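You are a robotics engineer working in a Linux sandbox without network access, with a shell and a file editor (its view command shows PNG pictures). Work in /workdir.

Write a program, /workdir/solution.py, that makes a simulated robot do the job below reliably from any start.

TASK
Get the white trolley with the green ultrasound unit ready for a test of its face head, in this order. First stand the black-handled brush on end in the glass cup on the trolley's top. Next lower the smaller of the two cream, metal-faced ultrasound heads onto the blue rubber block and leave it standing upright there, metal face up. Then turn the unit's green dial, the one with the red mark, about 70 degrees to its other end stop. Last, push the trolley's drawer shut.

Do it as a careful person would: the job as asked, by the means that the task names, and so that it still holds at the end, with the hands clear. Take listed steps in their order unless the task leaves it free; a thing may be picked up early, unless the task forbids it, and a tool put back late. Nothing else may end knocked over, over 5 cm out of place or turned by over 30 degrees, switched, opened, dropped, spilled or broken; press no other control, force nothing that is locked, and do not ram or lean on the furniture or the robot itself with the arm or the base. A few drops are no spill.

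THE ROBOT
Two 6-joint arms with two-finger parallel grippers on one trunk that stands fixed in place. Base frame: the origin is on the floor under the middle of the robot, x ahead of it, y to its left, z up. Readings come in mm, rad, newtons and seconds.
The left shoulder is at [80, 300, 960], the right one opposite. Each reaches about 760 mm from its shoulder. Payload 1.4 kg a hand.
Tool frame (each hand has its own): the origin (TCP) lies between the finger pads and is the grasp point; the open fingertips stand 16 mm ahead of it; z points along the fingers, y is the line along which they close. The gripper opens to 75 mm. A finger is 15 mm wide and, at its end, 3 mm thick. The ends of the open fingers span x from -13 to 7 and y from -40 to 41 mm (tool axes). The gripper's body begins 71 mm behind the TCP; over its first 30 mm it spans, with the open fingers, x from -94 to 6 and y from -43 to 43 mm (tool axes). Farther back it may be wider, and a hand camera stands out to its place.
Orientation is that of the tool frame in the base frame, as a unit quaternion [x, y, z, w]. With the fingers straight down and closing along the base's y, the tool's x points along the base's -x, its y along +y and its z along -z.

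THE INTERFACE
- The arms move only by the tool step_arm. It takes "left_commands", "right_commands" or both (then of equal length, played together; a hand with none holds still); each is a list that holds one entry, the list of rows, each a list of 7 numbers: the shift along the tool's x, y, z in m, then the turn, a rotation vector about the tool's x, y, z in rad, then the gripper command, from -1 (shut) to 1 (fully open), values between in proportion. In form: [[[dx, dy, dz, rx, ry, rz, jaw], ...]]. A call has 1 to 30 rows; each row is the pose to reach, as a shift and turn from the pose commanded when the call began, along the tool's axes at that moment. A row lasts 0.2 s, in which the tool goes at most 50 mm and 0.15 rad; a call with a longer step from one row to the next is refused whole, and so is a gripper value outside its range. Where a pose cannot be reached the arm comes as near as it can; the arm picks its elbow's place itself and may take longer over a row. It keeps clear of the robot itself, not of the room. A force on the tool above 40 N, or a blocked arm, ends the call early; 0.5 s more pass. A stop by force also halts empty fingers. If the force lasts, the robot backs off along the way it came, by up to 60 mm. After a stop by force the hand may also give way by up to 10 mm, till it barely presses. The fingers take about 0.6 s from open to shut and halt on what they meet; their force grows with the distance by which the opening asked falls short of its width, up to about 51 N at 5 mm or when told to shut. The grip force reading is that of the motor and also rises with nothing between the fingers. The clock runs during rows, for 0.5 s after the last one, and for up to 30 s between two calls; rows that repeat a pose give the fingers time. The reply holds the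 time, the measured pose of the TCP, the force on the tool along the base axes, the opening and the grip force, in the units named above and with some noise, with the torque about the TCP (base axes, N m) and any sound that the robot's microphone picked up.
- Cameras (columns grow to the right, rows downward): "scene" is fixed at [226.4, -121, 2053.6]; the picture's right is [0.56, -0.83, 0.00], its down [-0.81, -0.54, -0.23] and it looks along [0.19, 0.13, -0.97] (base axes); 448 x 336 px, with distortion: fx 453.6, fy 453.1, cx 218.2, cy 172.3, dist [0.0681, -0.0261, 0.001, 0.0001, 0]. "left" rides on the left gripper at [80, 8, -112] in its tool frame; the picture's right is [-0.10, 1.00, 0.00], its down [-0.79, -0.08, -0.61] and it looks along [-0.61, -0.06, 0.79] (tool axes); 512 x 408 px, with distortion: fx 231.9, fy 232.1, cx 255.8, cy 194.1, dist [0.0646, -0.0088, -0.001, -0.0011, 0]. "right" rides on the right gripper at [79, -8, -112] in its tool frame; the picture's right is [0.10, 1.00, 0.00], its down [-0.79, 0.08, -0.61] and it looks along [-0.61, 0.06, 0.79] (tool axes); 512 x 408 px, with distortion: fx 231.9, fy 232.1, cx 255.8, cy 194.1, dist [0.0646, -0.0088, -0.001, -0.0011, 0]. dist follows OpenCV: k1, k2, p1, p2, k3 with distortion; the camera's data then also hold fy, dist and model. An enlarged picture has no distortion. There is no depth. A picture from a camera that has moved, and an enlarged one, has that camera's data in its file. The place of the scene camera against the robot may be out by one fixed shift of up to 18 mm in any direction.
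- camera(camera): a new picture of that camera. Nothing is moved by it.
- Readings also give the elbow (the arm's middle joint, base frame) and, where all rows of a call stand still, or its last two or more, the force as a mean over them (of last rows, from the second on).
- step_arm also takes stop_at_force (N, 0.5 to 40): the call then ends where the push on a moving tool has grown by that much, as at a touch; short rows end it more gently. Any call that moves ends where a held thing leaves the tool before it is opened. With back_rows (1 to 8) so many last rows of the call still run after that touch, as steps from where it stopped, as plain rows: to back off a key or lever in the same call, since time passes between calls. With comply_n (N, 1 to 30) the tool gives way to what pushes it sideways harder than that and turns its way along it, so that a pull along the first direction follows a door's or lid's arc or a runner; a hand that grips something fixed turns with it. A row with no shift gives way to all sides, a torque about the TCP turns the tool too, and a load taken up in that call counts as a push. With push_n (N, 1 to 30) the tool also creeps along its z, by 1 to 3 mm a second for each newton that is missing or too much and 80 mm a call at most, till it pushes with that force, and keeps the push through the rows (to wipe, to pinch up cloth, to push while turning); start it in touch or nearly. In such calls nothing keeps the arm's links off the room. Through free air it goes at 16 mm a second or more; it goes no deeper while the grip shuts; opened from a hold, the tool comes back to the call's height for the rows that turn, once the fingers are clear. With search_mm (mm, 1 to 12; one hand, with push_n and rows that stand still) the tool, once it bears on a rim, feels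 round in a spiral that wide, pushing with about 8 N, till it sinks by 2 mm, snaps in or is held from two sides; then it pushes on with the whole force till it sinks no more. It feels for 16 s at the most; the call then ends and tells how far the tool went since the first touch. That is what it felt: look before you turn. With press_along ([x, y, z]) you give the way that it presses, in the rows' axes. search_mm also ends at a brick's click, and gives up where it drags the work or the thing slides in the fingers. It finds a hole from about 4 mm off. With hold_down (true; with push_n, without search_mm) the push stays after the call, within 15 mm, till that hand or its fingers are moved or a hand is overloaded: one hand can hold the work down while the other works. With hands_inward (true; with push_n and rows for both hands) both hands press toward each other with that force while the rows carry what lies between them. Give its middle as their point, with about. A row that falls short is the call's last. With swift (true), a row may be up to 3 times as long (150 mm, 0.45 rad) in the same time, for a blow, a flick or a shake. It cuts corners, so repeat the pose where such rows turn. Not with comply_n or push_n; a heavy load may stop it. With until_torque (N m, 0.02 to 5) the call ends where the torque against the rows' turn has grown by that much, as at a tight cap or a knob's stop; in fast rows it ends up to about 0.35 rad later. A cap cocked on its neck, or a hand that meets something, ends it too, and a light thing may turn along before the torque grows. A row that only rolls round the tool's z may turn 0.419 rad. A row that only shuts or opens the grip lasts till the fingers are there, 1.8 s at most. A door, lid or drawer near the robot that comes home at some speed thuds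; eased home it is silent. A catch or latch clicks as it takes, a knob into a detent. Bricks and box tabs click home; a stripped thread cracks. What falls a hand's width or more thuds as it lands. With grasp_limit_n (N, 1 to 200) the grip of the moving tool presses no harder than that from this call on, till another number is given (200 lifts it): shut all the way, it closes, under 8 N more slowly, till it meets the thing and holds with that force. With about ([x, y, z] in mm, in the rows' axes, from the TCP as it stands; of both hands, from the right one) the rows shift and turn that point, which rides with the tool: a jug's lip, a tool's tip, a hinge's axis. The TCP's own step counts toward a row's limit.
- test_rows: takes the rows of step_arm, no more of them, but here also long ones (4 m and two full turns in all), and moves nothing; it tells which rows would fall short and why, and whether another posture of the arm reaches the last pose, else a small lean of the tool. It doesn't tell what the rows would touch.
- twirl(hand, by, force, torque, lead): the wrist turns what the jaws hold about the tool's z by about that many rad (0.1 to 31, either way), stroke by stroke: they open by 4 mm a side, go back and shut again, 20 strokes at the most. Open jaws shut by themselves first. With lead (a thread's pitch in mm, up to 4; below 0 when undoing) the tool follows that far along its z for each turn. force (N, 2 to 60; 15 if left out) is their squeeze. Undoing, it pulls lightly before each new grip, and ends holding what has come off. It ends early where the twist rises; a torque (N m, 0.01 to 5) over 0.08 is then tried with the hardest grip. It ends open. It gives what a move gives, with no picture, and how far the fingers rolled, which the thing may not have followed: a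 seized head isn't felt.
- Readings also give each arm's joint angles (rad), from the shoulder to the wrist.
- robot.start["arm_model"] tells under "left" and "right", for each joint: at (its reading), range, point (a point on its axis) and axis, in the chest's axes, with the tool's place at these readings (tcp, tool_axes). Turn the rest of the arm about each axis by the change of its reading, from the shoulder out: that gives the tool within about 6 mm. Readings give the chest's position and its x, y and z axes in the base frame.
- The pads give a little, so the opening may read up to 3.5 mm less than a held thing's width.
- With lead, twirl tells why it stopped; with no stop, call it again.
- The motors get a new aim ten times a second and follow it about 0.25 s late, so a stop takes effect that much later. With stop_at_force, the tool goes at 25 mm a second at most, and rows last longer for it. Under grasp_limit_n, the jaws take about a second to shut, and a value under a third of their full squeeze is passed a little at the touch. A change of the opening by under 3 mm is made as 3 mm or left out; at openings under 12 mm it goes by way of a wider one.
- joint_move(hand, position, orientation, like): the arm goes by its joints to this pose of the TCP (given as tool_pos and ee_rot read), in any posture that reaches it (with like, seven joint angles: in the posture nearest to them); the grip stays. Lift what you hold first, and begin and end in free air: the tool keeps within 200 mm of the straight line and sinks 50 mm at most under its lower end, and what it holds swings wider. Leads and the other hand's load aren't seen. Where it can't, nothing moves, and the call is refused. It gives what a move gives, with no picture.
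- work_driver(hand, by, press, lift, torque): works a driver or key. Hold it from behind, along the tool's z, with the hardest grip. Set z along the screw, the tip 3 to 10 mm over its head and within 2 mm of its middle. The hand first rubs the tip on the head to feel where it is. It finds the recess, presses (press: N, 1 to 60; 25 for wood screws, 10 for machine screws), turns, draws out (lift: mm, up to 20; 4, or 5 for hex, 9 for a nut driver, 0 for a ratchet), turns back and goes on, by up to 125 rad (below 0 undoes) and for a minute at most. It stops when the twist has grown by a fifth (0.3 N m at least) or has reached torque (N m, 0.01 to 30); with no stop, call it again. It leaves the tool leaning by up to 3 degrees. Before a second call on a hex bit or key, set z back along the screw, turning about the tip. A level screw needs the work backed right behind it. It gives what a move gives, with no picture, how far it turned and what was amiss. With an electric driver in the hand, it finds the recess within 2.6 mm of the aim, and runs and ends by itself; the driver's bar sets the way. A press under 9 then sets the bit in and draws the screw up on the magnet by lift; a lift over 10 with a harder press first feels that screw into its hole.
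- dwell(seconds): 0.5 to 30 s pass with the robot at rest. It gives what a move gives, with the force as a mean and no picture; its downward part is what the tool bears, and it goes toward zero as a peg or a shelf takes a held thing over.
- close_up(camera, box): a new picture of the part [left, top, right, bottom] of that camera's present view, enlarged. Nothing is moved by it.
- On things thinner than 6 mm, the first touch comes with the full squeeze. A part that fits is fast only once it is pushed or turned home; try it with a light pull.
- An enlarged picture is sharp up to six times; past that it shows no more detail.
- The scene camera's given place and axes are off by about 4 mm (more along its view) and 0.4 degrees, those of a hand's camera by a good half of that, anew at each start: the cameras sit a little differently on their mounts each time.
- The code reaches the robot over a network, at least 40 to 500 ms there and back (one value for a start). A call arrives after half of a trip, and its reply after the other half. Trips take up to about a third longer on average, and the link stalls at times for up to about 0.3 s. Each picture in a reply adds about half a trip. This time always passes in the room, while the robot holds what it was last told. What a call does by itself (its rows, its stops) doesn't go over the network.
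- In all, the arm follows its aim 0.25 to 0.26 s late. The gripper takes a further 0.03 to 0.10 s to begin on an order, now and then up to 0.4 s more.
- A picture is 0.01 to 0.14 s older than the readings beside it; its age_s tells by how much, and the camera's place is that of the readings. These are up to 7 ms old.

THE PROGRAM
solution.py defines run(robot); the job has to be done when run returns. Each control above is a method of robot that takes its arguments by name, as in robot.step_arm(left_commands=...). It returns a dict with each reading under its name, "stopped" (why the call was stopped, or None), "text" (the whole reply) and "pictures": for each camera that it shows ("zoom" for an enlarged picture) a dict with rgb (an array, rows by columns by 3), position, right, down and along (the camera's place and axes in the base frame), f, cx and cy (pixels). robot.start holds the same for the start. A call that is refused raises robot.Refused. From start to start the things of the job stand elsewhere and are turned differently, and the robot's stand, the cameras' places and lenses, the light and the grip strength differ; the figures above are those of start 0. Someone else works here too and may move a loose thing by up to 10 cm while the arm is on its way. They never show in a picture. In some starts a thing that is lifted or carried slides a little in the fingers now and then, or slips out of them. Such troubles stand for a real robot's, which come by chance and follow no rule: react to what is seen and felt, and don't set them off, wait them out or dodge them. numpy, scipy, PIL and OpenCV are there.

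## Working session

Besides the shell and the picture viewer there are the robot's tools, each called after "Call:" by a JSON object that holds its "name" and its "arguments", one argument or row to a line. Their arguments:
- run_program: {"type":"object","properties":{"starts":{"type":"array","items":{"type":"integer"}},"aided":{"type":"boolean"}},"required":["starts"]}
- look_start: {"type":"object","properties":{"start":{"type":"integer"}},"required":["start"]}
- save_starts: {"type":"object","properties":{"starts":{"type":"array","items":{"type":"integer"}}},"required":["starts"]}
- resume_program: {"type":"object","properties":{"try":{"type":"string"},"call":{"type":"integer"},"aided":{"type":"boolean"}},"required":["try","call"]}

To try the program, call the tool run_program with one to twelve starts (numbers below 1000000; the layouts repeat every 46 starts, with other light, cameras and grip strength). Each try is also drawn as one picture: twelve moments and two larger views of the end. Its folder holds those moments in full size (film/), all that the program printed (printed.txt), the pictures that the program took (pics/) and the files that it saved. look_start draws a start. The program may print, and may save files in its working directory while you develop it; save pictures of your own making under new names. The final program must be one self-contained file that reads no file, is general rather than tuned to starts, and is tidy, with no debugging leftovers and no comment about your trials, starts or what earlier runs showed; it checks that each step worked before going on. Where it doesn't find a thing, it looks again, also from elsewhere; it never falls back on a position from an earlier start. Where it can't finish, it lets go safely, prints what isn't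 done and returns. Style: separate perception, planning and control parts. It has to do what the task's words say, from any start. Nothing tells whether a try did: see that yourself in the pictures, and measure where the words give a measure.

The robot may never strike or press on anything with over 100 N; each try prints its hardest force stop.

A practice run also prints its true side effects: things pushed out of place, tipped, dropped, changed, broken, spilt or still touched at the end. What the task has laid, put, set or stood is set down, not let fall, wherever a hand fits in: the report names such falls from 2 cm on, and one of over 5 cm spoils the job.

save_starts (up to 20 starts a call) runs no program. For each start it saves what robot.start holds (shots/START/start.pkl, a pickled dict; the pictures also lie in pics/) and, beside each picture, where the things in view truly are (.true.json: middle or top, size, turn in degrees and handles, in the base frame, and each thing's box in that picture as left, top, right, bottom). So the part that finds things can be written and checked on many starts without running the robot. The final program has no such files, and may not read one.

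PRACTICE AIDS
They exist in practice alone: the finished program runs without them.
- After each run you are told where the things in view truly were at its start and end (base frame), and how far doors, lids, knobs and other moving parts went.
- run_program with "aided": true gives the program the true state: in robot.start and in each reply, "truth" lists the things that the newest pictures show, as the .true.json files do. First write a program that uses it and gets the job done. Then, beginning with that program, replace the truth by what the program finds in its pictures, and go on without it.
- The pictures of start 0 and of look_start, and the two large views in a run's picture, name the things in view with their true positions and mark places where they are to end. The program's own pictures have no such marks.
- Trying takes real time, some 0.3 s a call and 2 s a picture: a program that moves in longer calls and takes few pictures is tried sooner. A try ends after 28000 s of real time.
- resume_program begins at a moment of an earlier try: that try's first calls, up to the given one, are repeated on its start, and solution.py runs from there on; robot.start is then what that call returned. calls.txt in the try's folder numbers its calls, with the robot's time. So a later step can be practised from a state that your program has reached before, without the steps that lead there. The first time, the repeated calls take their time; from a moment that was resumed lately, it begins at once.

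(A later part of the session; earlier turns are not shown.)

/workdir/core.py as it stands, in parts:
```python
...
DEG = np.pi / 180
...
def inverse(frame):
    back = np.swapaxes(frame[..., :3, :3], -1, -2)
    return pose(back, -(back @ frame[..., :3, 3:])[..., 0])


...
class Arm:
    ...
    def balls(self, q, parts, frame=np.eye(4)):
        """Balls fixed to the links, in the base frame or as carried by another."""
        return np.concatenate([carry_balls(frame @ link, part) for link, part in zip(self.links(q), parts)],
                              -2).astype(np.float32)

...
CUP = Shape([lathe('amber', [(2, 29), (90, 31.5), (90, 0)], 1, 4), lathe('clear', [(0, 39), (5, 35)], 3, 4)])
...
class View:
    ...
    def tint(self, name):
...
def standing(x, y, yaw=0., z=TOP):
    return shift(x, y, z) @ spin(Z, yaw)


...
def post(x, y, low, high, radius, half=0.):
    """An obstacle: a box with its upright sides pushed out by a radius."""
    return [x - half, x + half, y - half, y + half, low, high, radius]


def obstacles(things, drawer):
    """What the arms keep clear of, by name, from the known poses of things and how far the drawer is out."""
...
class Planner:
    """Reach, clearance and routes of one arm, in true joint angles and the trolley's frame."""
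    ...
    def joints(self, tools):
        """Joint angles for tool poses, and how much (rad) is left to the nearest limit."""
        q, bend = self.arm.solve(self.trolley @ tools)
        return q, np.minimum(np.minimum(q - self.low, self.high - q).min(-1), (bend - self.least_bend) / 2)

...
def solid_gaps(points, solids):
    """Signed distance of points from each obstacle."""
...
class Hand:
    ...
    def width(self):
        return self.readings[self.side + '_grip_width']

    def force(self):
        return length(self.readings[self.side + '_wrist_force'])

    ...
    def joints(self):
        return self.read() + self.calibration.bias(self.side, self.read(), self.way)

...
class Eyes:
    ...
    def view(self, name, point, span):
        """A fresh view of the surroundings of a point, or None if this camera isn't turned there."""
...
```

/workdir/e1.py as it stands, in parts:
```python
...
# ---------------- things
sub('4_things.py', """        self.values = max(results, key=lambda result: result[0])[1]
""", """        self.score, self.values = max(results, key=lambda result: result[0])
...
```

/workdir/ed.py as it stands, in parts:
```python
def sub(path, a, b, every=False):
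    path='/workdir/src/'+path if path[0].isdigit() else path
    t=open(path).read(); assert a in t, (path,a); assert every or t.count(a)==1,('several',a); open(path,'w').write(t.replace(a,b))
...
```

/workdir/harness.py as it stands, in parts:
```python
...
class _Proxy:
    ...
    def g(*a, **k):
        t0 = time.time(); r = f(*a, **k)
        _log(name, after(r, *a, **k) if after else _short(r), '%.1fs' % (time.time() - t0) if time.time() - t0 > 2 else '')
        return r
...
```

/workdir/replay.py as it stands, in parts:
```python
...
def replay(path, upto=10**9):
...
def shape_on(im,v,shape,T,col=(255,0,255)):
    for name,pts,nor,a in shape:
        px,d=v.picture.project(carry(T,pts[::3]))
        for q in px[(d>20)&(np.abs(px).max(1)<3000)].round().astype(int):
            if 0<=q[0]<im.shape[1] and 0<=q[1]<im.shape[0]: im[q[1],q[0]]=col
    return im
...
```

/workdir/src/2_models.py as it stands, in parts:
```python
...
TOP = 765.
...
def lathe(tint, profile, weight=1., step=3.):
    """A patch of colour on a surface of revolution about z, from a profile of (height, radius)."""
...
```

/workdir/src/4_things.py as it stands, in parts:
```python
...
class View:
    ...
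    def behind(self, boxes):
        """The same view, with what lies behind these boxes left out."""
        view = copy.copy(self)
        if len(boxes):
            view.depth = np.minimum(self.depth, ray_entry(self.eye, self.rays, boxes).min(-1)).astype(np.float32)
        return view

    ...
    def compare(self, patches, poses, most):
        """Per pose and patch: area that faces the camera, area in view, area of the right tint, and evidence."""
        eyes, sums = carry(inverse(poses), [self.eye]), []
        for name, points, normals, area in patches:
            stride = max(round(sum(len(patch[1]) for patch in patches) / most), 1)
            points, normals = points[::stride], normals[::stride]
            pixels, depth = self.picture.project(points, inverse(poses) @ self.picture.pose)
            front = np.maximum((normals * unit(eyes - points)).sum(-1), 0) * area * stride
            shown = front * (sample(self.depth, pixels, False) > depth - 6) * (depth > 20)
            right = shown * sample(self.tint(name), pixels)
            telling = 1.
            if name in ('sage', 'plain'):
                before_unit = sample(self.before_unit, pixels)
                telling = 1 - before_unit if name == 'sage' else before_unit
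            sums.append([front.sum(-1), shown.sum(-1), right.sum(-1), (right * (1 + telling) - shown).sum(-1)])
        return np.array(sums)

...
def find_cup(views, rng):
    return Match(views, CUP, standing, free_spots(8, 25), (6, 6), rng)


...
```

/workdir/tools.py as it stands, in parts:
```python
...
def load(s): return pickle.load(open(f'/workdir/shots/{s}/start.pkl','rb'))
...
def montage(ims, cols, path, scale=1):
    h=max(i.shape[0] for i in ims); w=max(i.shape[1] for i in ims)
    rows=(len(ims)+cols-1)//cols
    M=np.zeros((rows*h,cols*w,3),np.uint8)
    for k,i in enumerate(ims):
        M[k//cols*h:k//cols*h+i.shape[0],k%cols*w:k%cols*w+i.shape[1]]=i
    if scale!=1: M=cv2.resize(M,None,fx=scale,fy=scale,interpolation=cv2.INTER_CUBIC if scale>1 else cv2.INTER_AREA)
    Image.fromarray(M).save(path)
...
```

```bash
cd /workdir && cat show.py replay.py t10.py; cat src/1_geometry.py | sed -n 1,111p
```

```text
import pickle,sys
from tools import *
rec=pickle.load(open(sys.argv[1]+'/rec.pkl','rb')); ims=[]
for k in map(int,sys.argv[2:]):
    im=rec[k][2]['pictures']['zoom']['rgb'].copy(); cv2.putText(im,'%d %s'%(k,rec[k][1]['camera']),(5,20),0,.6,(255,255,0),2); ims.append(im)
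montage(ims,min(len(ims),3),'/workdir/view.png')
"""Replays a recorded run through core.py's perception: yields (call index, camera name, Picture, camera pose)."""
import pickle, sys
from core import *
from tools import montage
class Fake:
    def __init__(s,start): s.start=start
def replay(path, upto=10**9):
    rec=pickle.load(open(path+'/rec.pkl','rb')); readings=dict(rec[0][2]); robot=Fake(rec[0][2])
    hands={s:Hand(robot,s,readings) for s in('left','right')}; eyes=Eyes(robot,hands,np.random.default_rng(0)); eyes.hands=hands
    last={}; 
    for k,(n,kw,rep) in enumerate(rec[1:upto+1],1):
        if n!='close_up':
            before={s:h.read() for s,h in hands.items()}; readings.update(rep)
            for s,h in hands.items():
                if s+'_commands' in kw or kw.get('hand')==s: h.way=np.clip(h.way+(h.read()-before[s])/(0.1*DEG),-1,1); h.moves+=1
            continue
        name=kw['camera']; p=Picture(rep['pictures']['zoom']); p.rgb=rep['pictures']['zoom']['rgb']
        if eyes.calibration is None:
            f=[]
            for t in guess_trolley(p):
                eyes.use(t); p.cover[:]=1e4; f.append((eyes.fit('scene',p)[1],eyes.calibration.trolley()))
            eyes.use(max(f,key=lambda e:e[0])[1]); continue
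        mv=0 if name=='scene' else hands[name].moves
        if last.get(name,[None])[0]!=mv: cam=eyes.fit(name,p)[0]; last[name]=(mv,cam); v=View(p,cam,eyes.white.get(name)); eyes.white[name]=v.white
        else: cam=last[name][1]; eyes.mask(name,p,cam); v=View(p,cam,eyes.white[name])
        yield k,name,v,eyes
def edges_on(v):
    p=v.picture; im=p.rgb.copy(); e=Edges(p,p.pose); off,clear,shown=e.offsets(3)
    for px,o,c,s in zip(e.pixels,off,clear,shown):
        if s: cv2.circle(im,px.round().astype(int).tolist(),1,(0,255,0) if c>.1 and abs(o)<1.2 else (255,0,0),-1)
    return im
def shape_on(im,v,shape,T,col=(255,0,255)):
    for name,pts,nor,a in shape:
        px,d=v.picture.project(carry(T,pts[::3]))
        for q in px[(d>20)&(np.abs(px).max(1)<3000)].round().astype(int):
            if 0<=q[0]<im.shape[1] and 0<=q[1]<im.shape[0]: im[q[1],q[0]]=col
    return im
if __name__=='__main__':
    want=list(map(int,sys.argv[2:])); ims=[]
    for k,name,v,eyes in replay(sys.argv[1],max(want)):
        if k in want: ims.append(edges_on(v))
    montage(ims,min(len(ims),3),'/workdir/view.png')
from t6 import *
import core
def setup(s):
    F=frame(s); th=things_of(s); cal=Calibration(F,arms,{'scene':pose(place=load(s%46)['pictures']['scene']['position'])})
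    P=lambda w,th,d=100:[Planner(a,cal,obstacles(th,d),(o,o.rest),w) for a,o in zip(arms.values(),list(arms.values())[::-1])]
    return th,P
if __name__=='__main__':
  for s in map(int,sys.argv[1:]):
    th,P=setup(s)
    for p in P(28,th):
      for bd in (0,1):
        for flip in (0,np.pi):
          for grip in (95,108,125):
            row=''
            for tilt in range(-30,61,10):
                lean=np.arange(-50,51,5)*DEG
                axis = th['brush'] @ brush_end(bd) @ shift(z=grip)
                axis = facing(axis[:3, 3], axis[:3, Z], -UP) @ spin(Z, lean)
                hand = spin(Y, np.pi / 2 + tilt*DEG) @ spin(Z, flip) @ shift(x=1, z=-FINGERTIP)
                lowest = carry(axis @ hand, grid((-8, 6), (-8, 8), [FINGERTIP]))[..., Z].min(1)
                grasps = axis @ shift(x=(lowest - axis[:, Z, 3] + 5) / np.cos(lean)) @ hand
                q,sp=p.joints(grasps); ok=sp>0
                if ok.any(): ok&=p.clearance(q,('board','brush','drawer'))>4
                if ok.any():
                    k=np.where(ok)[0][np.abs(lean[ok]).argmin()]
                    pl=plan_brush_place(p,th['cup'],inverse(grasps[k])@th['brush'],bd)
                    row+=' %d:L%d%s'%(tilt,round(lean[k]/DEG),'/P%.0f'%pl.clearance if pl else '')
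            if row: print(s,p.arm.side,'bd',bd,'flip',int(flip>0),'grip',grip,row)
"""Gets the ultrasound trolley ready: brush into the cup, face head onto the block, dial turned, drawer shut.

Lengths are in mm, angles in rad. All work is done in the trolley's frame: x runs along its front from left to
right, y from its front to its back, z up from the floor. Parts: geometry, models, perception, planning, control, job.
"""
import copy
from collections import namedtuple

import cv2
import numpy as np
from scipy.sparse.csgraph import dijkstra
from scipy.spatial.transform import Rotation

# ======================================================================================================================
# Geometry
# ======================================================================================================================

X, Y, Z = 0, 1, 2
UP = np.array([0., 0., 1.])
DEG = np.pi / 180


def unit(v):
    v = np.asarray(v, float)
    return v / (np.linalg.norm(v, axis=-1, keepdims=True) + 1e-12)


def length(v):
    return np.linalg.norm(v, axis=-1)


def vectors(x, y, z):
    return np.stack(np.broadcast_arrays(x, y, z), -1).astype(float)


def grid(*axes):
    return np.stack(np.meshgrid(*axes, indexing='ij'), -1).reshape(-1, len(axes)).astype(float)


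def pose(turn=np.eye(3), place=(0., 0., 0.)):
    """One 4x4 pose or a stack of them."""
    turn, place = np.asarray(turn, float), np.asarray(place, float)
    result = np.zeros(np.broadcast_shapes(turn.shape[:-2], place.shape[:-1]) + (4, 4))
    result[..., :3, :3], result[..., :3, 3], result[..., 3, 3] = turn, place, 1
    return result


def shift(x=0., y=0., z=0.):
    return pose(place=vectors(x, y, z))


def spin(axis, angle):
    angle = np.asarray(angle, float)
    i, j = (axis + 1) % 3, (axis + 2) % 3
    result = np.zeros(angle.shape + (4, 4))
    result[..., axis, axis] = result[..., 3, 3] = 1
    result[..., i, i] = result[..., j, j] = np.cos(angle)
    result[..., j, i], result[..., i, j] = np.sin(angle), -np.sin(angle)
    return result


def inverse(frame):
    back = np.swapaxes(frame[..., :3, :3], -1, -2)
    return pose(back, -(back @ frame[..., :3, 3:])[..., 0])


def carry(frame, points):
    """Points (n x 3) of a frame, or of each of a stack of frames, in the outer frame."""
    return np.asarray(points, float) @ np.swapaxes(frame[..., :3, :3], -1, -2) + frame[..., None, :3, 3]


def facing(place, z_axis, x_hint):
    z_axis = unit(z_axis)
    y_axis = unit(np.cross(z_axis, x_hint))
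    return pose(np.stack(np.broadcast_arrays(np.cross(y_axis, z_axis), y_axis, z_axis), -1), place)


def nudged(frame, change):
    """The frame turned about its own origin by change[:3] and moved by change[3:], both in the outer axes."""
    turn = Rotation.from_rotvec(change[..., :3].reshape(-1, 3)).as_matrix().reshape(change.shape[:-1] + (3, 3))
    return pose(turn @ frame[..., :3, :3], frame[..., :3, 3] + change[..., 3:])


def difference(frame, reference):
    """The change that nudges the reference into the frame."""
    turn = frame[..., :3, :3] @ np.swapaxes(reference[..., :3, :3], -1, -2)
    moved = frame[..., :3, 3] - reference[..., :3, 3]
    return np.concatenate([Rotation.from_matrix(turn.reshape(-1, 3, 3)).as_rotvec().reshape(moved.shape), moved], -1)


def slide(start, end, steps):
    """Poses along the straight way from start to end, both included; for stacks, along the second axis."""
    change = difference(end, start)[..., None, :] * np.linspace(0, 1, steps + 1)[:, None]
    return nudged(start[..., None, :, :], change)


def ray_entry(eye, rays, boxes):
    """Where each ray first enters each box, in lengths of that ray; infinite for a miss."""
    boxes = np.asarray(boxes, np.float32) - np.repeat(eye, 2).astype(np.float32)
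    slope = 1 / np.where(np.abs(rays) < 1e-9, 1e-9, rays).astype(np.float32)
    near, far = 0., np.inf
    for axis in (X, Y, Z):
        low, high = slope[..., axis, None] * boxes[:, 2 * axis], slope[..., axis, None] * boxes[:, 2 * axis + 1]
        near, far = np.maximum(near, np.minimum(low, high)), np.minimum(far, np.maximum(low, high))
    return np.where(near < far, near, np.inf)


def chain(start, end, count, radius):
    return [(*centre, radius) for centre in np.linspace(start, end, count)]
```

```bash
cd /workdir && cat src/2_models.py; ls runs/017_start19/pics | head -60 | tr '\n' ' '
```

```text
# ======================================================================================================================
# Models: the arms
# ======================================================================================================================

class Arm:
    """Kinematics of one arm in the base frame. Joints: yaw, three pitches, wrist swing, roll."""
    SHOULDER, UPPER, FORE, ELBOW, WRIST, TOOL_X, TOOL_Z = 20., 264., 245., 60., 74.2, 43.8, 166.1
    JOINTS = [0, 1, 3, 4, 5, 6]
    ZERO = np.array([0, 0, 0, 0, np.pi / 2, 0])
    RANGE = np.array([[-2.583, 3.019], [-1.536, 2.059], [0.035, 3.054], [-1.536, 1.536], [0.035, 3.107],
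                      [-2.059, 2.059]])
    MASSES = [((0, 0, 130), 1.2), ((-55, 0, 130), 0.9), ((-30, 0, 55), 0.45), ((0, 0, 10), 0.4), ((-40, 0, -85), 0.7)]

    def __init__(self, side):
        self.side = side
        mirror = 1 if side == 'left' else -1
        self.base = np.array([60., 300. * mirror, 960.])
        self.sign = np.array([-mirror, 1, 1, 1, -mirror, -mirror])
        ends = (self.RANGE - self.ZERO[:, None]) * self.sign[:, None]
        self.low, self.high = ends.min(1), ends.max(1)
        self.rest = np.array([22. * mirror, -8, 98, 80, 0, 45 * mirror]) * DEG

    def links(self, q):
        """Frames of the upper arm, the forearm, the two wrist links and the tool."""
        q = np.moveaxis(np.asarray(q, float), -1, 0)
        upper = shift(*self.base) @ spin(Z, q[0]) @ shift(x=self.SHOULDER) @ spin(Y, q[1])
        fore = upper @ shift(z=self.UPPER) @ spin(Y, q[2])
        wrist = fore @ shift(x=-self.ELBOW, z=self.FORE) @ spin(Y, q[3])
        swing = wrist @ shift(z=self.WRIST) @ spin(X, q[4])
        return [upper, fore, wrist, swing, swing @ spin(Z, q[5]) @ shift(x=self.TOOL_X, z=self.TOOL_Z)]

    def tool(self, q):
        return self.links(q)[-1]

    def balls(self, q, parts, frame=np.eye(4)):
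        """Balls fixed to the links, in the base frame or as carried by another."""
        return np.concatenate([carry_balls(frame @ link, part) for link, part in zip(self.links(q), parts)],
                              -2).astype(np.float32)

    def solve(self, tool):
        """Joint angles for tool poses, and how far the elbow is from stretched (negative: out of reach)."""
        turn = tool[..., :3, :3]
        wrist = tool[..., :3, 3] - turn[..., Z] * self.TOOL_Z - turn[..., X] * self.TOOL_X - self.base
        yaw = np.arctan2(wrist[..., Y], wrist[..., X])
        local = spin(Z, -yaw)[..., :3, :3] @ turn
        pitch = np.arctan2(local[..., X, Z], local[..., Z, Z]) % (2 * np.pi)
        out = length(wrist[..., :2]) - self.SHOULDER - self.WRIST * np.sin(pitch)
        rise = wrist[..., Z] - self.WRIST * np.cos(pitch)
        fore = np.hypot(self.FORE, self.ELBOW)
        cosine = (out ** 2 + rise ** 2 - self.UPPER ** 2 - fore ** 2) / (2 * self.UPPER * fore)
        bend = np.arccos(np.clip(cosine, -1, 1))
        shoulder = np.arctan2(out, rise) - np.arctan2(fore * np.sin(bend), self.UPPER + fore * np.cos(bend))
        elbow = bend + np.arctan2(self.ELBOW, self.FORE)
        q = np.stack([yaw, shoulder, elbow, pitch - shoulder - elbow, -np.arcsin(np.clip(local[..., Y, Z], -1, 1)),
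                      np.arctan2(local[..., Y, X], local[..., Y, Y])], -1)
        return q, np.where(cosine > 1, 1 - cosine, bend)

    def weight(self, q):
        """Torque of the arm's own weight on each joint (N m)."""
        links = self.links(q)
        torque = np.zeros(np.shape(q))
        for joint, (link, axis) in enumerate([(0, Y), (1, Y), (2, Y), (3, X), (3, Z)], start=1):
            for frame, (centre, mass) in list(zip(links, self.MASSES))[joint - 1:]:
                lever = (carry(frame, [centre])[..., 0, :] - links[link][..., :3, 3]) / 1000
                torque[..., joint] += (links[link][..., :3, axis] * np.cross(lever, -9.81 * mass * UP)).sum(-1)
        return torque


LINK_BALLS = [np.array(balls, float) for balls in (
    chain((0, 0, 60), (0, 0, 264), 5, 40),
    chain((0, 0, 0), (-55, 0, 55), 2, 42) + chain((-60, 0, 90), (-60, 0, 245), 6, 37),
    chain((0, 0, 30), (-60, 0, 45), 3, 27) + chain((-45, 0, 72), (-65, 0, 72), 2, 37),
    chain((0, 0, -5), (0, 0, 65), 4, 32))]
PALM_BALLS = np.array([(88, 0, -122, 24)] + chain((0, 0, -122), (60, 0, -122), 4, 9)
                      + [(x, y, -86, 17) for x in (-8, -32, -56, -80) for y in (-28, 0, 28)], float)
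ROUGH_BALLS = [part[::2] for part in LINK_BALLS] + [np.array(
    [(88, 0, -122, 24)] + [(x, y, -80, 26) for x in (-12, -72) for y in (-26, 26)]
    + [(-4, y, z, 22) for y in (-24, 24) for z in (-38, -4)], float)]
FINGER_SECTIONS = [(14, 4, (-6, -1, 4)), (7, 6, (-10, -3, 3)), (-2, 9, (-14, 1)), (-14, 12, (-20, 0)),
                   (-28, 16, (-28, -2)), (-44, 20, (-42, -22, -3)), (-62, 24, (-80, -55, -30, -5))]
FINGER_HULL = [(6, 0, 16), (6, 3, 16), (-8, 0, 16), (-8, 3, 16), (7, 0, -72), (7, 26, -68), (-90, 0, -62),
               (-90, 26, -62), (6, 20, -45)]
PALM_HULL = grid((-94, 8), (-46, 46), (-74, -100))
TRUNK = [[-75, 165, -430, 430, 780, 880, 0], [-100, 50, -60, 60, 0, 2500, 30], [60, 60, 300, 300, 860, 1000, 62],
         [60, 60, -300, -300, 860, 1000, 62], [-3000, 3000, -3000, 3000, 1500, 3000, 0]]
OPEN, FINGERTIP = 75., 16.


def finger_balls(opening):
    return np.array([(x, side * (opening + thick) / 2, z, thick / 2)
                     for side in (-1, 1) for z, thick, xs in FINGER_SECTIONS for x in xs])


def carry_balls(frame, balls):
    centres = carry(frame, balls[:, :3])
    return np.concatenate([centres, np.broadcast_to(balls[:, 3:], centres.shape[:-1] + (1,))], -1)


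# ======================================================================================================================
# Models: the trolley and the things on it. Boxes are [x from, x to, y from, y to, z from, z to].
# ======================================================================================================================

TOP = 765.
BOARD = [-277, 277, -13, 379, 747.3, TOP]
UNIT = [-160, 250, 61, 321, 782, 1032.7]
PANEL = [-144.8, 234.5, 59, 61, 815.5, 900.7]
SCREEN = [23.3, 217, 231, 232, 1080, 1179]
MONITOR = [12, 228, 232, 255, 1069, 1190]
RAILS = [[-298, -283, 0, 364, 798, 822], [283, 298, 0, 364, 798, 822]]
POSTS = [[x, x + 21, y, y + 36, 0, 824] for x in (-301, 280) for y in (-20.5, 348)]
DRAWER_FRONT = np.array([-275.6, 275.6, -21.4, -7.5, 637.5, 744.2])
KNOB, DRAWER_TRAVEL, TRAY = np.array([0, -38.5, 708]), 270., 650.
DIAL = np.array([170, 40.5, 853])
DIAL_RADIUS, DIAL_SWEEP = 11., 70 * DEG
BUTTONS = [np.array([45, 55.8, 857]), np.array([-95, 55.6, 857])]
SOLIDS = np.array([UNIT, PANEL, BOARD] + RAILS + POSTS + [MONITOR], float)


def drawer_walls(out):
    """The front and the two sides of the drawer when it is that far out."""
    front = DRAWER_FRONT - (0, 0, out, out, 0, 0)
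    return np.array([front] + [[x, x + 28, front[2], BOARD[2], *front[4:]] for x in (-276, 248)])


def ground(y):
    """The height that a thing lies at when its middle is that far back: on the trolley's top or in the drawer."""
    return np.where(y > BOARD[2] - 3, TOP, TRAY)


def in_drawer(frame):
    return frame[Z, 3] < DRAWER_FRONT[5]


def lies(frame):
    return abs(frame[Z, Z]) < 0.5


def lathe(tint, profile, weight=1., step=3.):
    """A patch of colour on a surface of revolution about z, from a profile of (height, radius)."""
    points, normals = [], []
    for (z0, r0), (z1, r1) in zip(profile, profile[1:]):
        rings = max(round(np.hypot(z1 - z0, r1 - r0) / step), 1)
        for t in (np.arange(rings) + .5) / rings:
            radius = r0 + t * (r1 - r0)
            count = max(round(2 * np.pi * radius / step), 1)
            angle = (np.arange(count) + 0.618 * len(points)) * 2 * np.pi / count
            points.append(vectors(radius * np.cos(angle), radius * np.sin(angle), z0 + t * (z1 - z0)))
            normals.append(unit(vectors((z1 - z0) * np.cos(angle), (z1 - z0) * np.sin(angle), r0 - r1)))
    return tint, np.concatenate(points), np.concatenate(normals), weight * step ** 2


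def sheet(tint, points, normal, area):
    return tint, points, np.tile(np.array(normal, float), (len(points), 1)), area


class Outline:
    """The edges that a body of revolution shows: its two sides, and rims given as (height, radius, upward lean)."""

    def __init__(self, profile, rims):
        heights, radii = np.array(profile, float).T
        self.z = np.arange(heights[0] + 1.5, heights[-1], 3)
        self.radius = np.interp(self.z, heights, radii)
        self.flare = np.interp(self.z + .5, heights, radii) - np.interp(self.z - .5, heights, radii)
        angle = np.arange(24) * np.pi / 12
        outward = vectors(np.cos(angle), np.sin(angle), 0)
        self.rim = np.concatenate([outward * radius + z * UP for z, radius, _ in rims])
        self.rim_normal = np.concatenate([outward + lean * UP for _, _, lean in rims])

    def seen_from(self, eyes):
        """Points, tangents and the length of edge that each stands for, for eyes (n x 1 x 3) in the body's frame."""
        cosine = (self.radius + self.flare * (eyes[..., Z] - self.z)) / (length(eyes[..., :2]) + 1e-6)
        parts = []
        for side in (-1, 1):
            angle = np.arctan2(eyes[..., Y], eyes[..., X]) + side * np.arccos(np.clip(cosine, -1, 1))
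            outward = vectors(np.cos(angle), np.sin(angle), 0)
            points = outward * self.radius[:, None] + self.z[:, None] * UP
            parts.append((points, outward * self.flare[:, None] + UP,
                          3 * (np.abs(cosine) < 1) * length(unit(eyes - points)[..., :2])))
        rim = np.broadcast_to(self.rim, (len(eyes),) + self.rim.shape)
        front = (self.rim_normal * (eyes - rim)).sum(-1) > 0
        parts.append((rim, unit(np.cross(UP, rim)), front * length(rim[..., :2]) * np.pi / 12))
        return [np.concatenate(part, 1) for part in zip(*parts)]


Shape = namedtuple('Shape', 'patches outline', defaults=[None])
BRUSH_LENGTH, FERRULE = 175., 128.
HEAD_HEIGHT, CUP_HEIGHT, CUP_FLOOR, BLOCK_HEIGHT = 138., 90., 7., 36.
BRUSH = Shape([lathe('dark', [(1, 3.6), (115, 5)], 1, 2), lathe('gold', [(117, 5.2), (140, 5.2)], 4, 2),
               lathe('hair', [(144, 4), (172, 4)], 1, 2)],
              Outline([(0, 3.6), (115, 5), (140, 5.2)], [(0, 3, -1), (116, 5.2, 0), (140.5, 5.2, 0)]))
HEAD = Shape([lathe('plain', [(4, 13.5), (12, 16.3), (75, 15.4), (106, 23.7), (118, 24)], 0.5, 4),
              lathe('sage', [(119, 25), (130, 25), (130, 22)], 4, 2.5)],
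             Outline([(0, 9.5), (4, 13.5), (12, 16.3), (75, 15.4), (106, 23.7), (118, 24.2), (120, 25), (130, 25)],
                     [(0, 9.5, -0.6), (119, 24.7, 0), (130, 24.7, 0.5), (138, 20.5, 3)]))
CUP = Shape([lathe('amber', [(2, 29), (90, 31.5), (90, 0)], 1, 4), lathe('clear', [(0, 39), (5, 35)], 3, 4)])
BLOCK_TOP = grid(*[np.arange(-40, 41, 4)] * 2, [BLOCK_HEIGHT])
BLOCK_SIDE = grid([42], np.arange(-36, 37, 4), np.arange(14, 33, 4))
BLOCK = Shape([sheet('blue', BLOCK_TOP[length(BLOCK_TOP[:, :2]) < 52], UP, 16)] + [
    sheet('blue', carry(spin(Z, a), BLOCK_SIDE), (np.cos(a), np.sin(a), 0), 16) for a in np.arange(4) * np.pi / 2])
DIAL_KNOB = Shape([lathe('bottle', [(-18, 11.5), (0, 10.5), (0, 9)], 1, 1.5),
                   sheet('red', grid((-0.8, 0, 0.8), np.arange(2.5, 9, 0.5), [0]), UP, 4)])
DRAWER_KNOB = Shape([lathe('black', [(-7, 14.5), (-2, 14), (0, 10), (0, 0)], 1, 2),
                     sheet('pale', grid(np.r_[-60:-33:4, 36:61:4], np.arange(-20, 21, 4), [-17]), UP, 4),
                     sheet('pale', grid(np.arange(-60, 61, 4), [36], (-28, -24, -20)), (0, 1, 0), 6)])
BALLS = {'brush': np.array(chain((0, 0, 5), (0, 0, 169), 12, 6)),
         'head': np.array(chain((0, 0, 15), (0, 0, 85), 4, 18) + [(0, 0, 105, 23), (0, 0, 121, 25)])}
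NO_BALLS = np.zeros((0, 4))


000_left.json 000_left.png 000_right.json 000_right.png 000_scene.json 000_scene.png 003_zoom.json 003_zoom.png 004_zoom.json 004_zoom.png 011_zoom.json 011_zoom.png 013_zoom.json 013_zoom.png 016_zoom.json 016_zoom.png 021_zoom.json 021_zoom.png 024_zoom.json 024_zoom.png 027_zoom.json 027_zoom.png 028_zoom.json 028_zoom.png 030_zoom.json 030_zoom.png 031_zoom.json 031_zoom.png 034_zoom.json 034_zoom.png 035_zoom.json 035_zoom.png 036_zoom.json 036_zoom.png 037_zoom.json 037_zoom.png 038_zoom.json 038_zoom.png 039_zoom.json 039_zoom.png 045_zoom.json 045_zoom.png 047_zoom.json 047_zoom.png 048_zoom.json 048_zoom.png 049_zoom.json 049_zoom.png 050_zoom.json 050_zoom.png 052_zoom.json 052_zoom.png 056_zoom.json 056_zoom.png 058_zoom.json 058_zoom.png 059_zoom.json 059_zoom.png 060_zoom.json 060_zoom.png 
```

```bash
cd /workdir && python replay.py runs/017_start19 34 36 43 45 163 182
```

```text
(no output)
```

View /workdir/view.png

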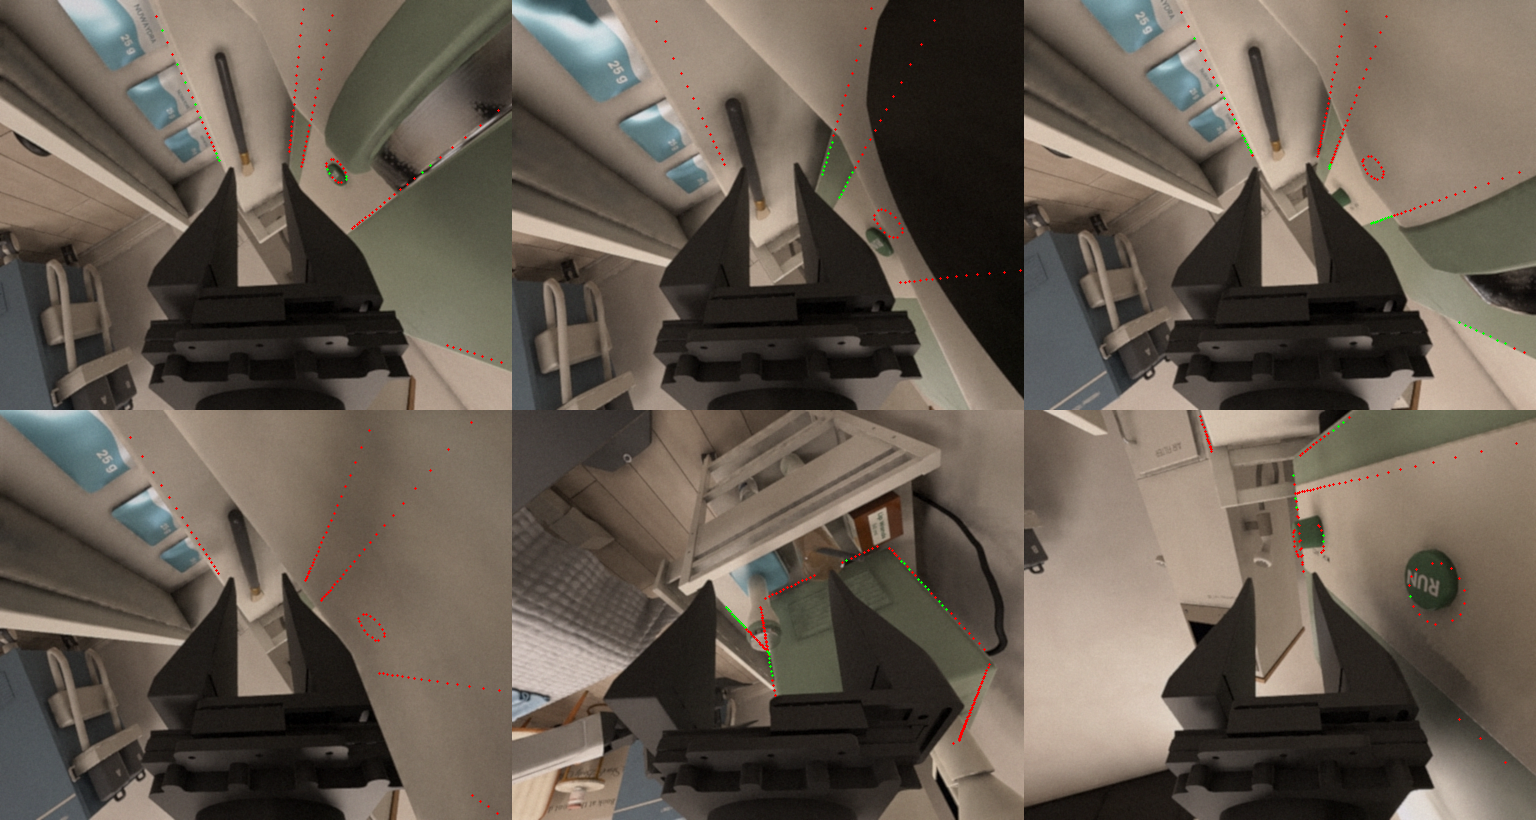

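```bash
cd /workdir && cat > t18.py <<'E'
import sys
from replay import *
np.set_printoptions(precision=1,suppress=True,linewidth=200)
run=sys.argv[1]; want=list(map(int,sys.argv[2:]))
th={'head':standing(-108,14),'cup':standing(-240,201),'block':standing(-230,96)}
for k,name,v,eyes in replay(run,max(want)):
    if k in want and name!='scene':
        h=eyes.hands[name]; o=eyes.hands['left' if name=='right' else 'right']
        p=Planner(h.arm,eyes.calibration,obstacles(th,100),(o.arm,o.joints()),h.width())
        b=h.arm.balls(h.joints(),p.balls,inverse(p.trolley)); g=solid_gaps(b[:,:3],p.solids)-b[:,3:]
        owner=sum([[n]*len(x) for n,x in zip(['upper','fore','wrist','swing','hand'],p.balls)],[])
        print(k,'cam',v.eye,'q',h.joints()/DEG,'way',h.way, 'F',h.readings[name+'_wrist_force'],h.readings[name+'_torque'])
        for n in dict.fromkeys(p.names):
            gg=g[:,p.names==n].min(1); i=gg.argmin()
            if gg[i]<30: print('    ',n,round(float(gg[i]),1),owner[i],i,b[i])
E
python t18.py runs/017_start19 34 36 43 45 88 104
```

```text
34 cam [-144.1  -39.   906.9] q [-15.6  63.6  43.3  45.7 -33.    2. ] way [-1.  1. -1. -1. -1. -1.] F [0.8, 0.2, 1.1] [-0.01, 0.07, -0.08]
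     head 27.0 hand 22 [-154.4  -46.   906.2   24. ]
36 cam [-122.6  -25.8  856.7] q [-13.7  75.1  32.2  45.  -32.2   3.4] way [ 1.  1. -1. -1.  1.  1.] F [-9.4, 1.7, 1.0] [0.03, 0.01, 0.05]
     board 15.6 hand 41 [  7.9  -8.4 782.6   2. ]
     head 6.1 hand 22 [-132.9  -32.9  856.1   24. ]
43 cam [-151.4  -30.1  876.4] q [-16.1  53.8  68.7  19.7 -32.3   7.8] way [-1.  -1.   1.  -1.  -0.4  1. ] F [5.7, -2.4, -1.3] [-0.05, 0.03, -0.01]
     head 21.5 hand 29 [-65.1 -29.3 917.1  17. ]
45 cam [-137.2  -14.1  835.4] q [-14.   59.8  67.2  14.  -31.1   9.5] way [ 1.  1. -1. -1.  1.  1.] F [-5.5, 0.9, 1.4] [0.02, 0.03, 0.04]
     board 14.4 hand 41 [  3.8  -9.  781.4   2. ]
     head 10.5 hand 22 [-147.9  -20.2  833.3   24. ]
88 cam [-122.8  -27.2  853. ] q [-13.8  75.9  31.7  45.3 -32.4   3.2] way [ 1.  -1.   1.   1.   0.1  0.9] F [3.4, -1.9, -0.3] [0.0, -0.03, 0.04]
     board 11.2 hand 41 [  7.2  -9.  778.2   2. ]
     head 7.6 hand 22 [-133.1  -34.4  852.2   24. ]
104 cam [-121.4  -26.7  851.6] q [-13.8  74.7  34.2  42.8 -31.7   3.9] way [ 1. -1.  1. -1.  1.  1.] F [2.0, -2.2, -1.6] [0.06, 0.02, 0.0]
     board 11.2 hand 41 [  9.6 -11.  778.2   2. ]
     head 6.3 hand 22 [-131.9  -33.5  850.8   24. ]
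```

```bash
cd /workdir && cat > t19.py <<'E'
import pickle,glob,numpy as np
np.set_printoptions(precision=2,suppress=True,linewidth=200)
for d in sorted(glob.glob('runs/0*/rec.pkl')):
    try: rec=pickle.load(open(d,'rb'))
    except Exception as e: continue
    last=0; prev=None; show=0
    for k,(n,kw,r) in enumerate(rec):
        t=[t for t in r.get('truth') or [] if 'dial' in t['name']]
        if n=='step_arm':
            s='left' if 'left_commands' in kw else 'right'
            if t and abs(t[0]['now']-last)>1:
                ax=np.array(t[0]['axis'])
                print(d[5:-8],k,s,last,'->',t[0]['now'],'tq before %.2f after %.2f'%(prev@ax,np.array(r[s+'_torque'])@ax),r.get('heard'))
            prev=np.array(r[s+'_torque'])
        if t: last=t[0]['now']
E
python t19.py; python - <<'E'
import pickle
rec=pickle.load(open('/workdir/runs/017_start19/rec.pkl','rb'))
for k in range(181,189):
    n,kw,r=rec[k]
    if n=='step_arm': print(k,r['left_tool_pos'],r['left_wrist_force'],r['left_torque'],r['left_joint angles'],len(kw['left_commands'][0]))
print([t for t in rec[0][2]['truth'] if 'dial' in t['name']])
E
```

```text
181 [755.4, 280.5, 862.6] [-3.4, 0.1, 1.0] [0.02, 0.1, -0.01] [0.093, 1.098, 0.0, 1.164, -0.405, 1.841, -0.012] 24
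183 [792.1, 293.7, 853.6] [-8.9, -0.4, 1.8] [-0.03, -0.04, 0.06] [0.063, 1.302, 0.0, 0.784, -0.234, 1.805, -0.021] 19
184 [791.6, 298.2, 850.7] [-7.8, -0.2, 1.6] [-0.01, -0.09, 0.1] [0.058, 1.307, 0.0, 0.778, -0.223, 1.81, -0.024] 3
185 [788.1, 295.2, 841.5] [1.6, 0.7, 1.4] [0.0, 0.04, -0.01] [0.063, 1.306, 0.0, 0.808, -0.243, 1.812, -0.021] 3
186 [790.2, 290.0, 846.1] [-7.6, 0.6, 0.6] [0.02, -0.03, 0.02] [0.068, 1.309, 0.0, 0.791, -0.232, 1.806, -0.017] 3
187 [801.1, 283.8, 861.0] [-9.2, -1.6, 1.2] [-0.03, -0.06, 0.1] [0.075, 1.422, 0.0, 0.463, 0.026, 1.805, -0.023] 25
188 [760.6, 276.2, 876.4] [8.4, -1.0, -1.9] [0.05, 0.04, -0.05] [0.099, 1.096, 0.0, 1.08, -0.293, 1.843, -0.017] 24
[{'name': 'ultrasound unit head dial', 'centre': [820.0, 314.0, 853.0], 'handles': [[820.0, 311.0, 853.0]], 'moves': 'turns', 'axis': [0.0, 1.0, 0.0], 'pivot': [820.0, 323.0, 853.0], 'now': 0.0, 'shut_open': [0.0, 70.0]}]Traceback (most recent call last):
  File "/workdir/t19.py", line 7, in <module>
    for k,(n,kw,r) in enumerate(rec):
          ^^^^^^^^
ValueError: too many values to unpack (expected 3)
```

```bash
cd /workdir && sed -i 's/    last=0; prev=None; show=0/    last=0; prev=None; show=0\n    if len(rec[0])!=3 or len(rec[-1])!=3: continue/' t19.py && python t19.py
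```

```text
011_start0 81 right 0.2 -> 70.0 tq before 0.07 after -0.36 click
011_start2 85 right -0.0 -> 70.0 tq before 0.04 after -0.38 click
011_start9 106 right 0.1 -> 70.0 tq before 0.07 after -0.13 click
013_start13 94 right 0.0 -> 70.0 tq before 0.04 after -0.38 click
013_start31 106 right 0.0 -> 70.0 tq before 0.10 after -0.27 click
013_start4 104 right 0.0 -> 70.0 tq before 0.11 after -0.28 click
014_start16 128 left 0.0 -> 42.0 tq before -0.10 after -0.10 None
014_start16 143 left 41.6 -> 70.0 tq before -0.10 after 0.00 click
014_start42 110 right 0.1 -> 70.0 tq before 0.08 after -0.38 click
014_start7 90 right 0.0 -> 70.0 tq before -0.06 after -0.44 click
015_start0 181 right -0.0 -> 70.0 tq before 0.01 after -0.40 click
015_start2 178 right 0.1 -> 70.0 tq before 0.11 after -0.34 click
```

```bash
cd /workdir && grep -n "pic \|align" runs/017_start24/log.txt | sed -n '/\[50\]/,$p' | cut -c1-110; cat > t20.py <<'E'
import sys
from replay import *
run=sys.argv[1]; cup=standing(*map(float,sys.argv[2].split(','))); want=list(map(int,sys.argv[3:])); ims=[]
for k,name,v,eyes in replay(run,max(want)):
    if k in want:
        im=v.picture.rgb.copy(); t=v.tint('amber'); im2=(np.dstack([t,t,t])*255).astype(np.uint8); im2[v.depth==0]=(0,0,80)
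        ims+= [im, shape_on(im2,v,CUP.patches,cup)]
montage(ims,4,'/workdir/view.png')
E
python t20.py runs/017_start24 -225,195 50 51 53 54 59 60
```

```text
103:[50]    pic 23 left [0, 0, 512, 408]
104:[50]    align n28 f0.83 [-0. -0.  0.] [-0.3  0.1 -0.2]
105:[51]    pic 24 scene [89, 82, 280, 226]
110:[53]    pic 25 left [0, 0, 512, 408]
111:[53]    align n26 f0.75 [-0. -0. -0.] [-0.1 -0.1 -0.1]
112:[54]    pic 26 scene [88, 79, 277, 220]
115:[55]    pic 27 left [103, 81, 401, 319]
116:[56]    pic 28 right [234, 186, 512, 408]
117:[57]    pic 29 scene [102, 111, 265, 233]
121:[59]    pic 30 left [103, 81, 401, 319]
122:[60]    pic 31 right [0, 0, 512, 408]
123:[60]    align n66 f0.48 [-0.2  0.2  0. ] [-0.9 -0.7 -2.2]
124:[61]    pic 32 scene [102, 111, 265, 233]
131:[66]    pic 33 left [0, 0, 512, 408]
132:[66]    align n68 f0.75 [-0.2 -0.1 -0.2] [-0.8 -2.4 -0.6]
133:[67]    pic 34 scene [93, 80, 283, 222]
136:[68]    pic 35 left [115, 95, 419, 338]
137:[69]    pic 36 right [0, 0, 512, 408]
138:[69]    align n36 f0.80 [-0.1 -0.1 -0.1] [ 0.5 -0.2 -0.2]
139:[70]    pic 37 right [244, 194, 512, 408]
140:[71]    pic 38 scene [106, 112, 271, 236]
```

View /workdir/view.png

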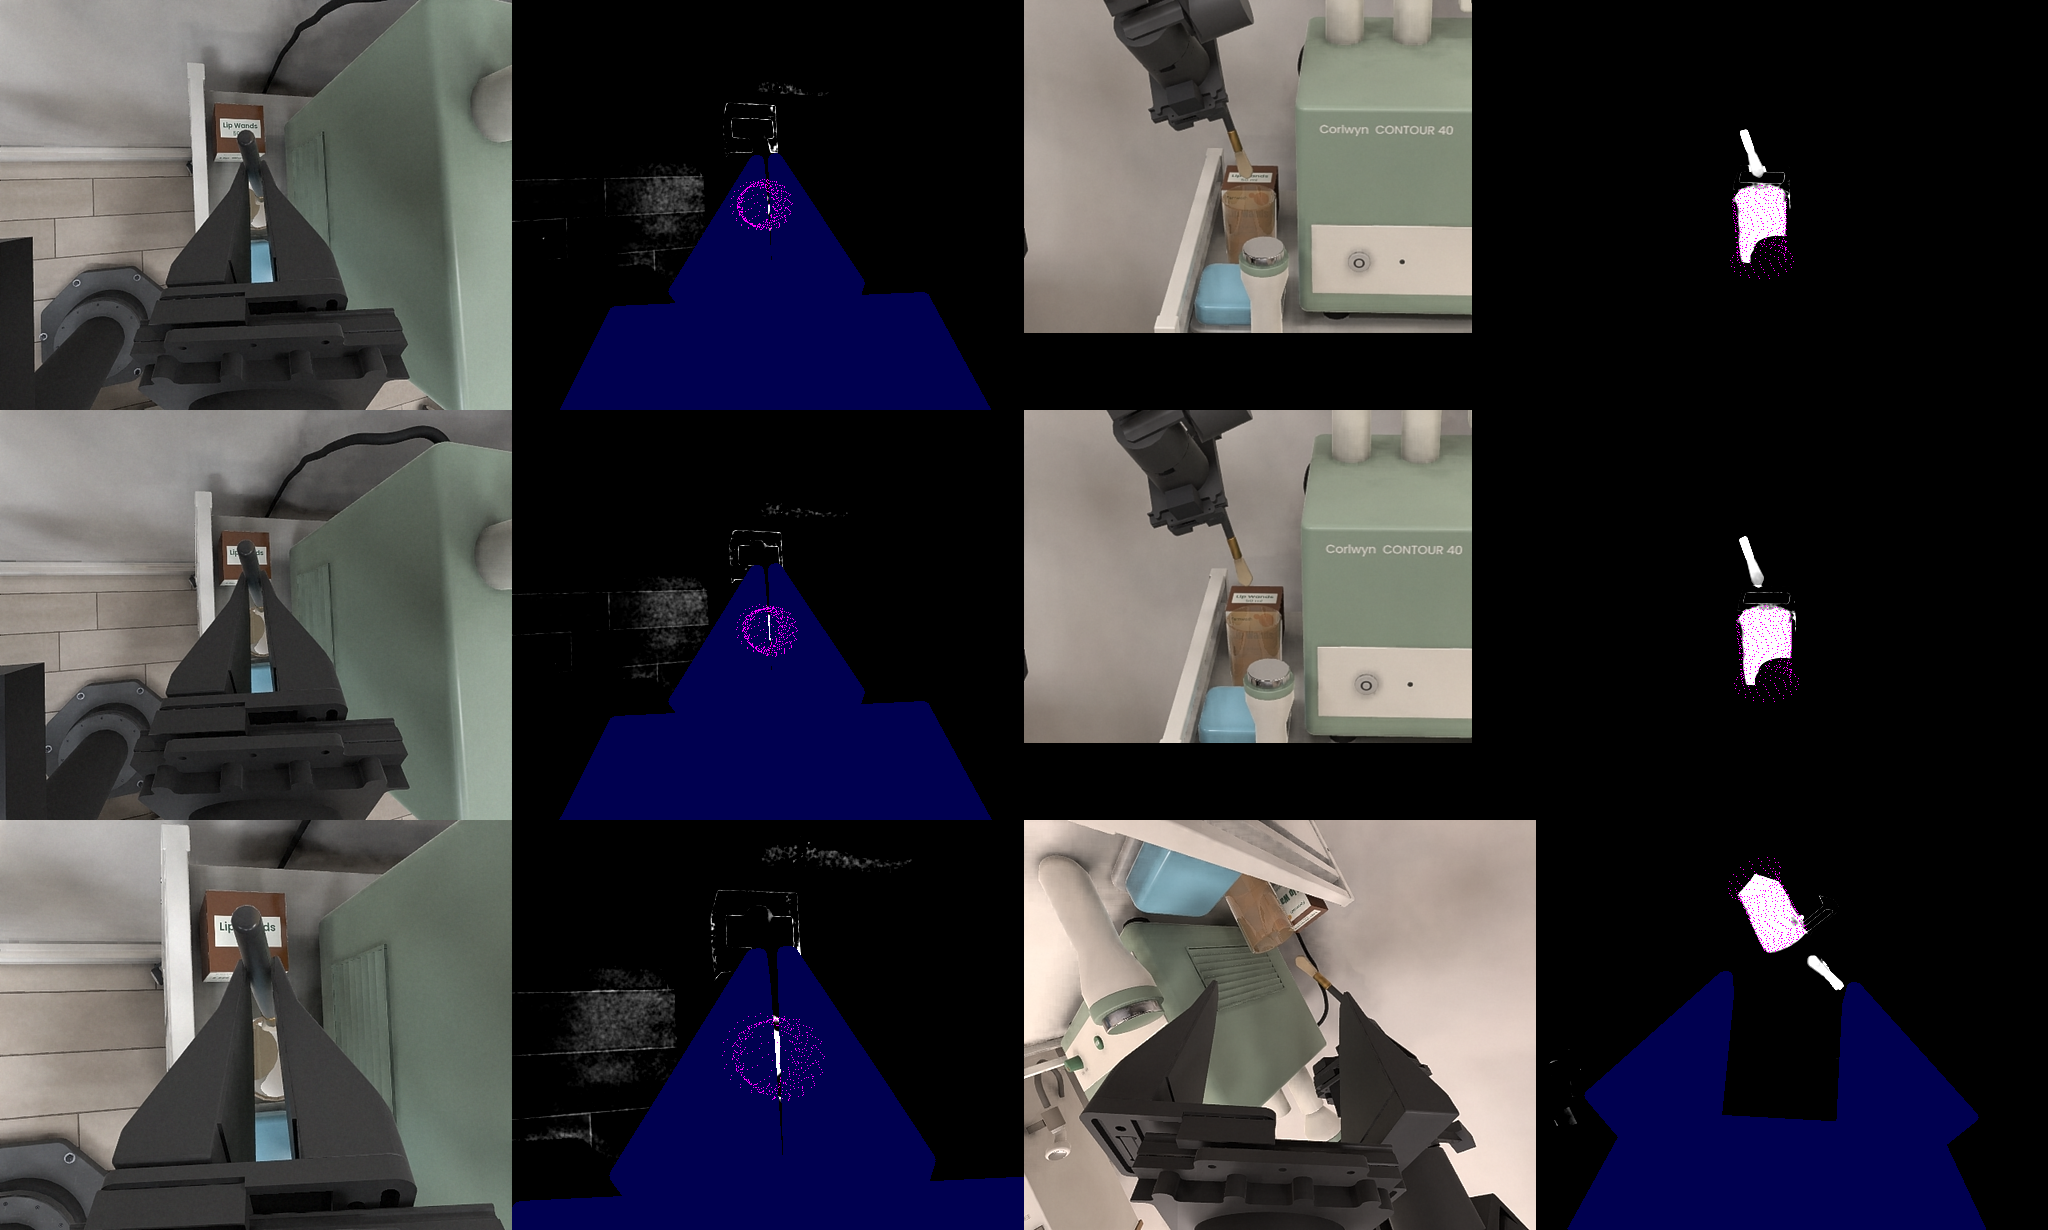

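```bash
cd /workdir && cp -r src src_ctx5 && cat ed.py && python - <<'E'
from ed import *
sub('4_things.py',"""            telling = 1.
""","""            telling = float(name != 'clear')
""")
sub('2_models.py',"lathe('clear', [(0, 39), (5, 35)], 3, 4)","lathe('clear', [(0, 39), (5, 35)], 5, 4)")
E
python build.py; cat > t21.py <<'E'
import sys
from replay import *
np.set_printoptions(precision=2,suppress=True,linewidth=200)
run=sys.argv[1]; groups=[list(map(int,g.split(','))) for g in sys.argv[2:]]; V={}
for k,name,v,eyes in replay(run,max(map(max,groups))):
    if any(k in g for g in groups): V[k]=v
boxes=np.array([post(-190,11,TOP,TOP+138,0,20)[:6],post(-230,96,TOP,TOP+36,0,42)[:6]])
for g in groups:
    m=find_cup([V[k].behind(boxes) for k in g],np.random.default_rng(0)); print(g,m.values,m.shown,m.fit,round(m.score))
E
python t21.py runs/017_start24 9,11,13,16,18,20 50,51 53,54 55,56,57 59,60,61 66,67 68,70,71
```

```text
def sub(path, a, b, every=False):
    path='/workdir/src/'+path if path[0].isdigit() else path
    t=open(path).read(); assert a in t, (path,a); assert every or t.count(a)==1,('several',a); open(path,'w').write(t.replace(a,b))
def between(path, a, b, new):
    path='/workdir/src/'+path if path[0].isdigit() else path
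    t=open(path).read(); assert t.count(a)==1,(a,t.count(a)); i=t.index(a); j=t.index(b,i+1) if b else len(t); open(path,'w').write(t[:i]+new+t[j:])
1991 lines; longest 120
[9, 11, 13, 16, 18, 20] [-223.75  197.18] [1.   0.79] [0.89 0.99] 4416
[50, 51] [-221.06  191.54] [0.67 0.03] [0.86 1.  ] 238
[53, 54] [-222.02  195.83] [0.7  0.04] [0.89 0.97] 282
[55, 56, 57] [-221.33  197.4 ] [0.69 0.05] [0.86 1.  ] 282
[59, 60, 61] [-219.79  203.6 ] [0.95 0.13] [0.9 1. ] 2202
[66, 67] [-220.86  195.21] [0.69 0.05] [0.86 1.  ] 273
[68, 70, 71] [-224.73  194.49] [0.71 0.03] [0.89 1.  ] 304
```

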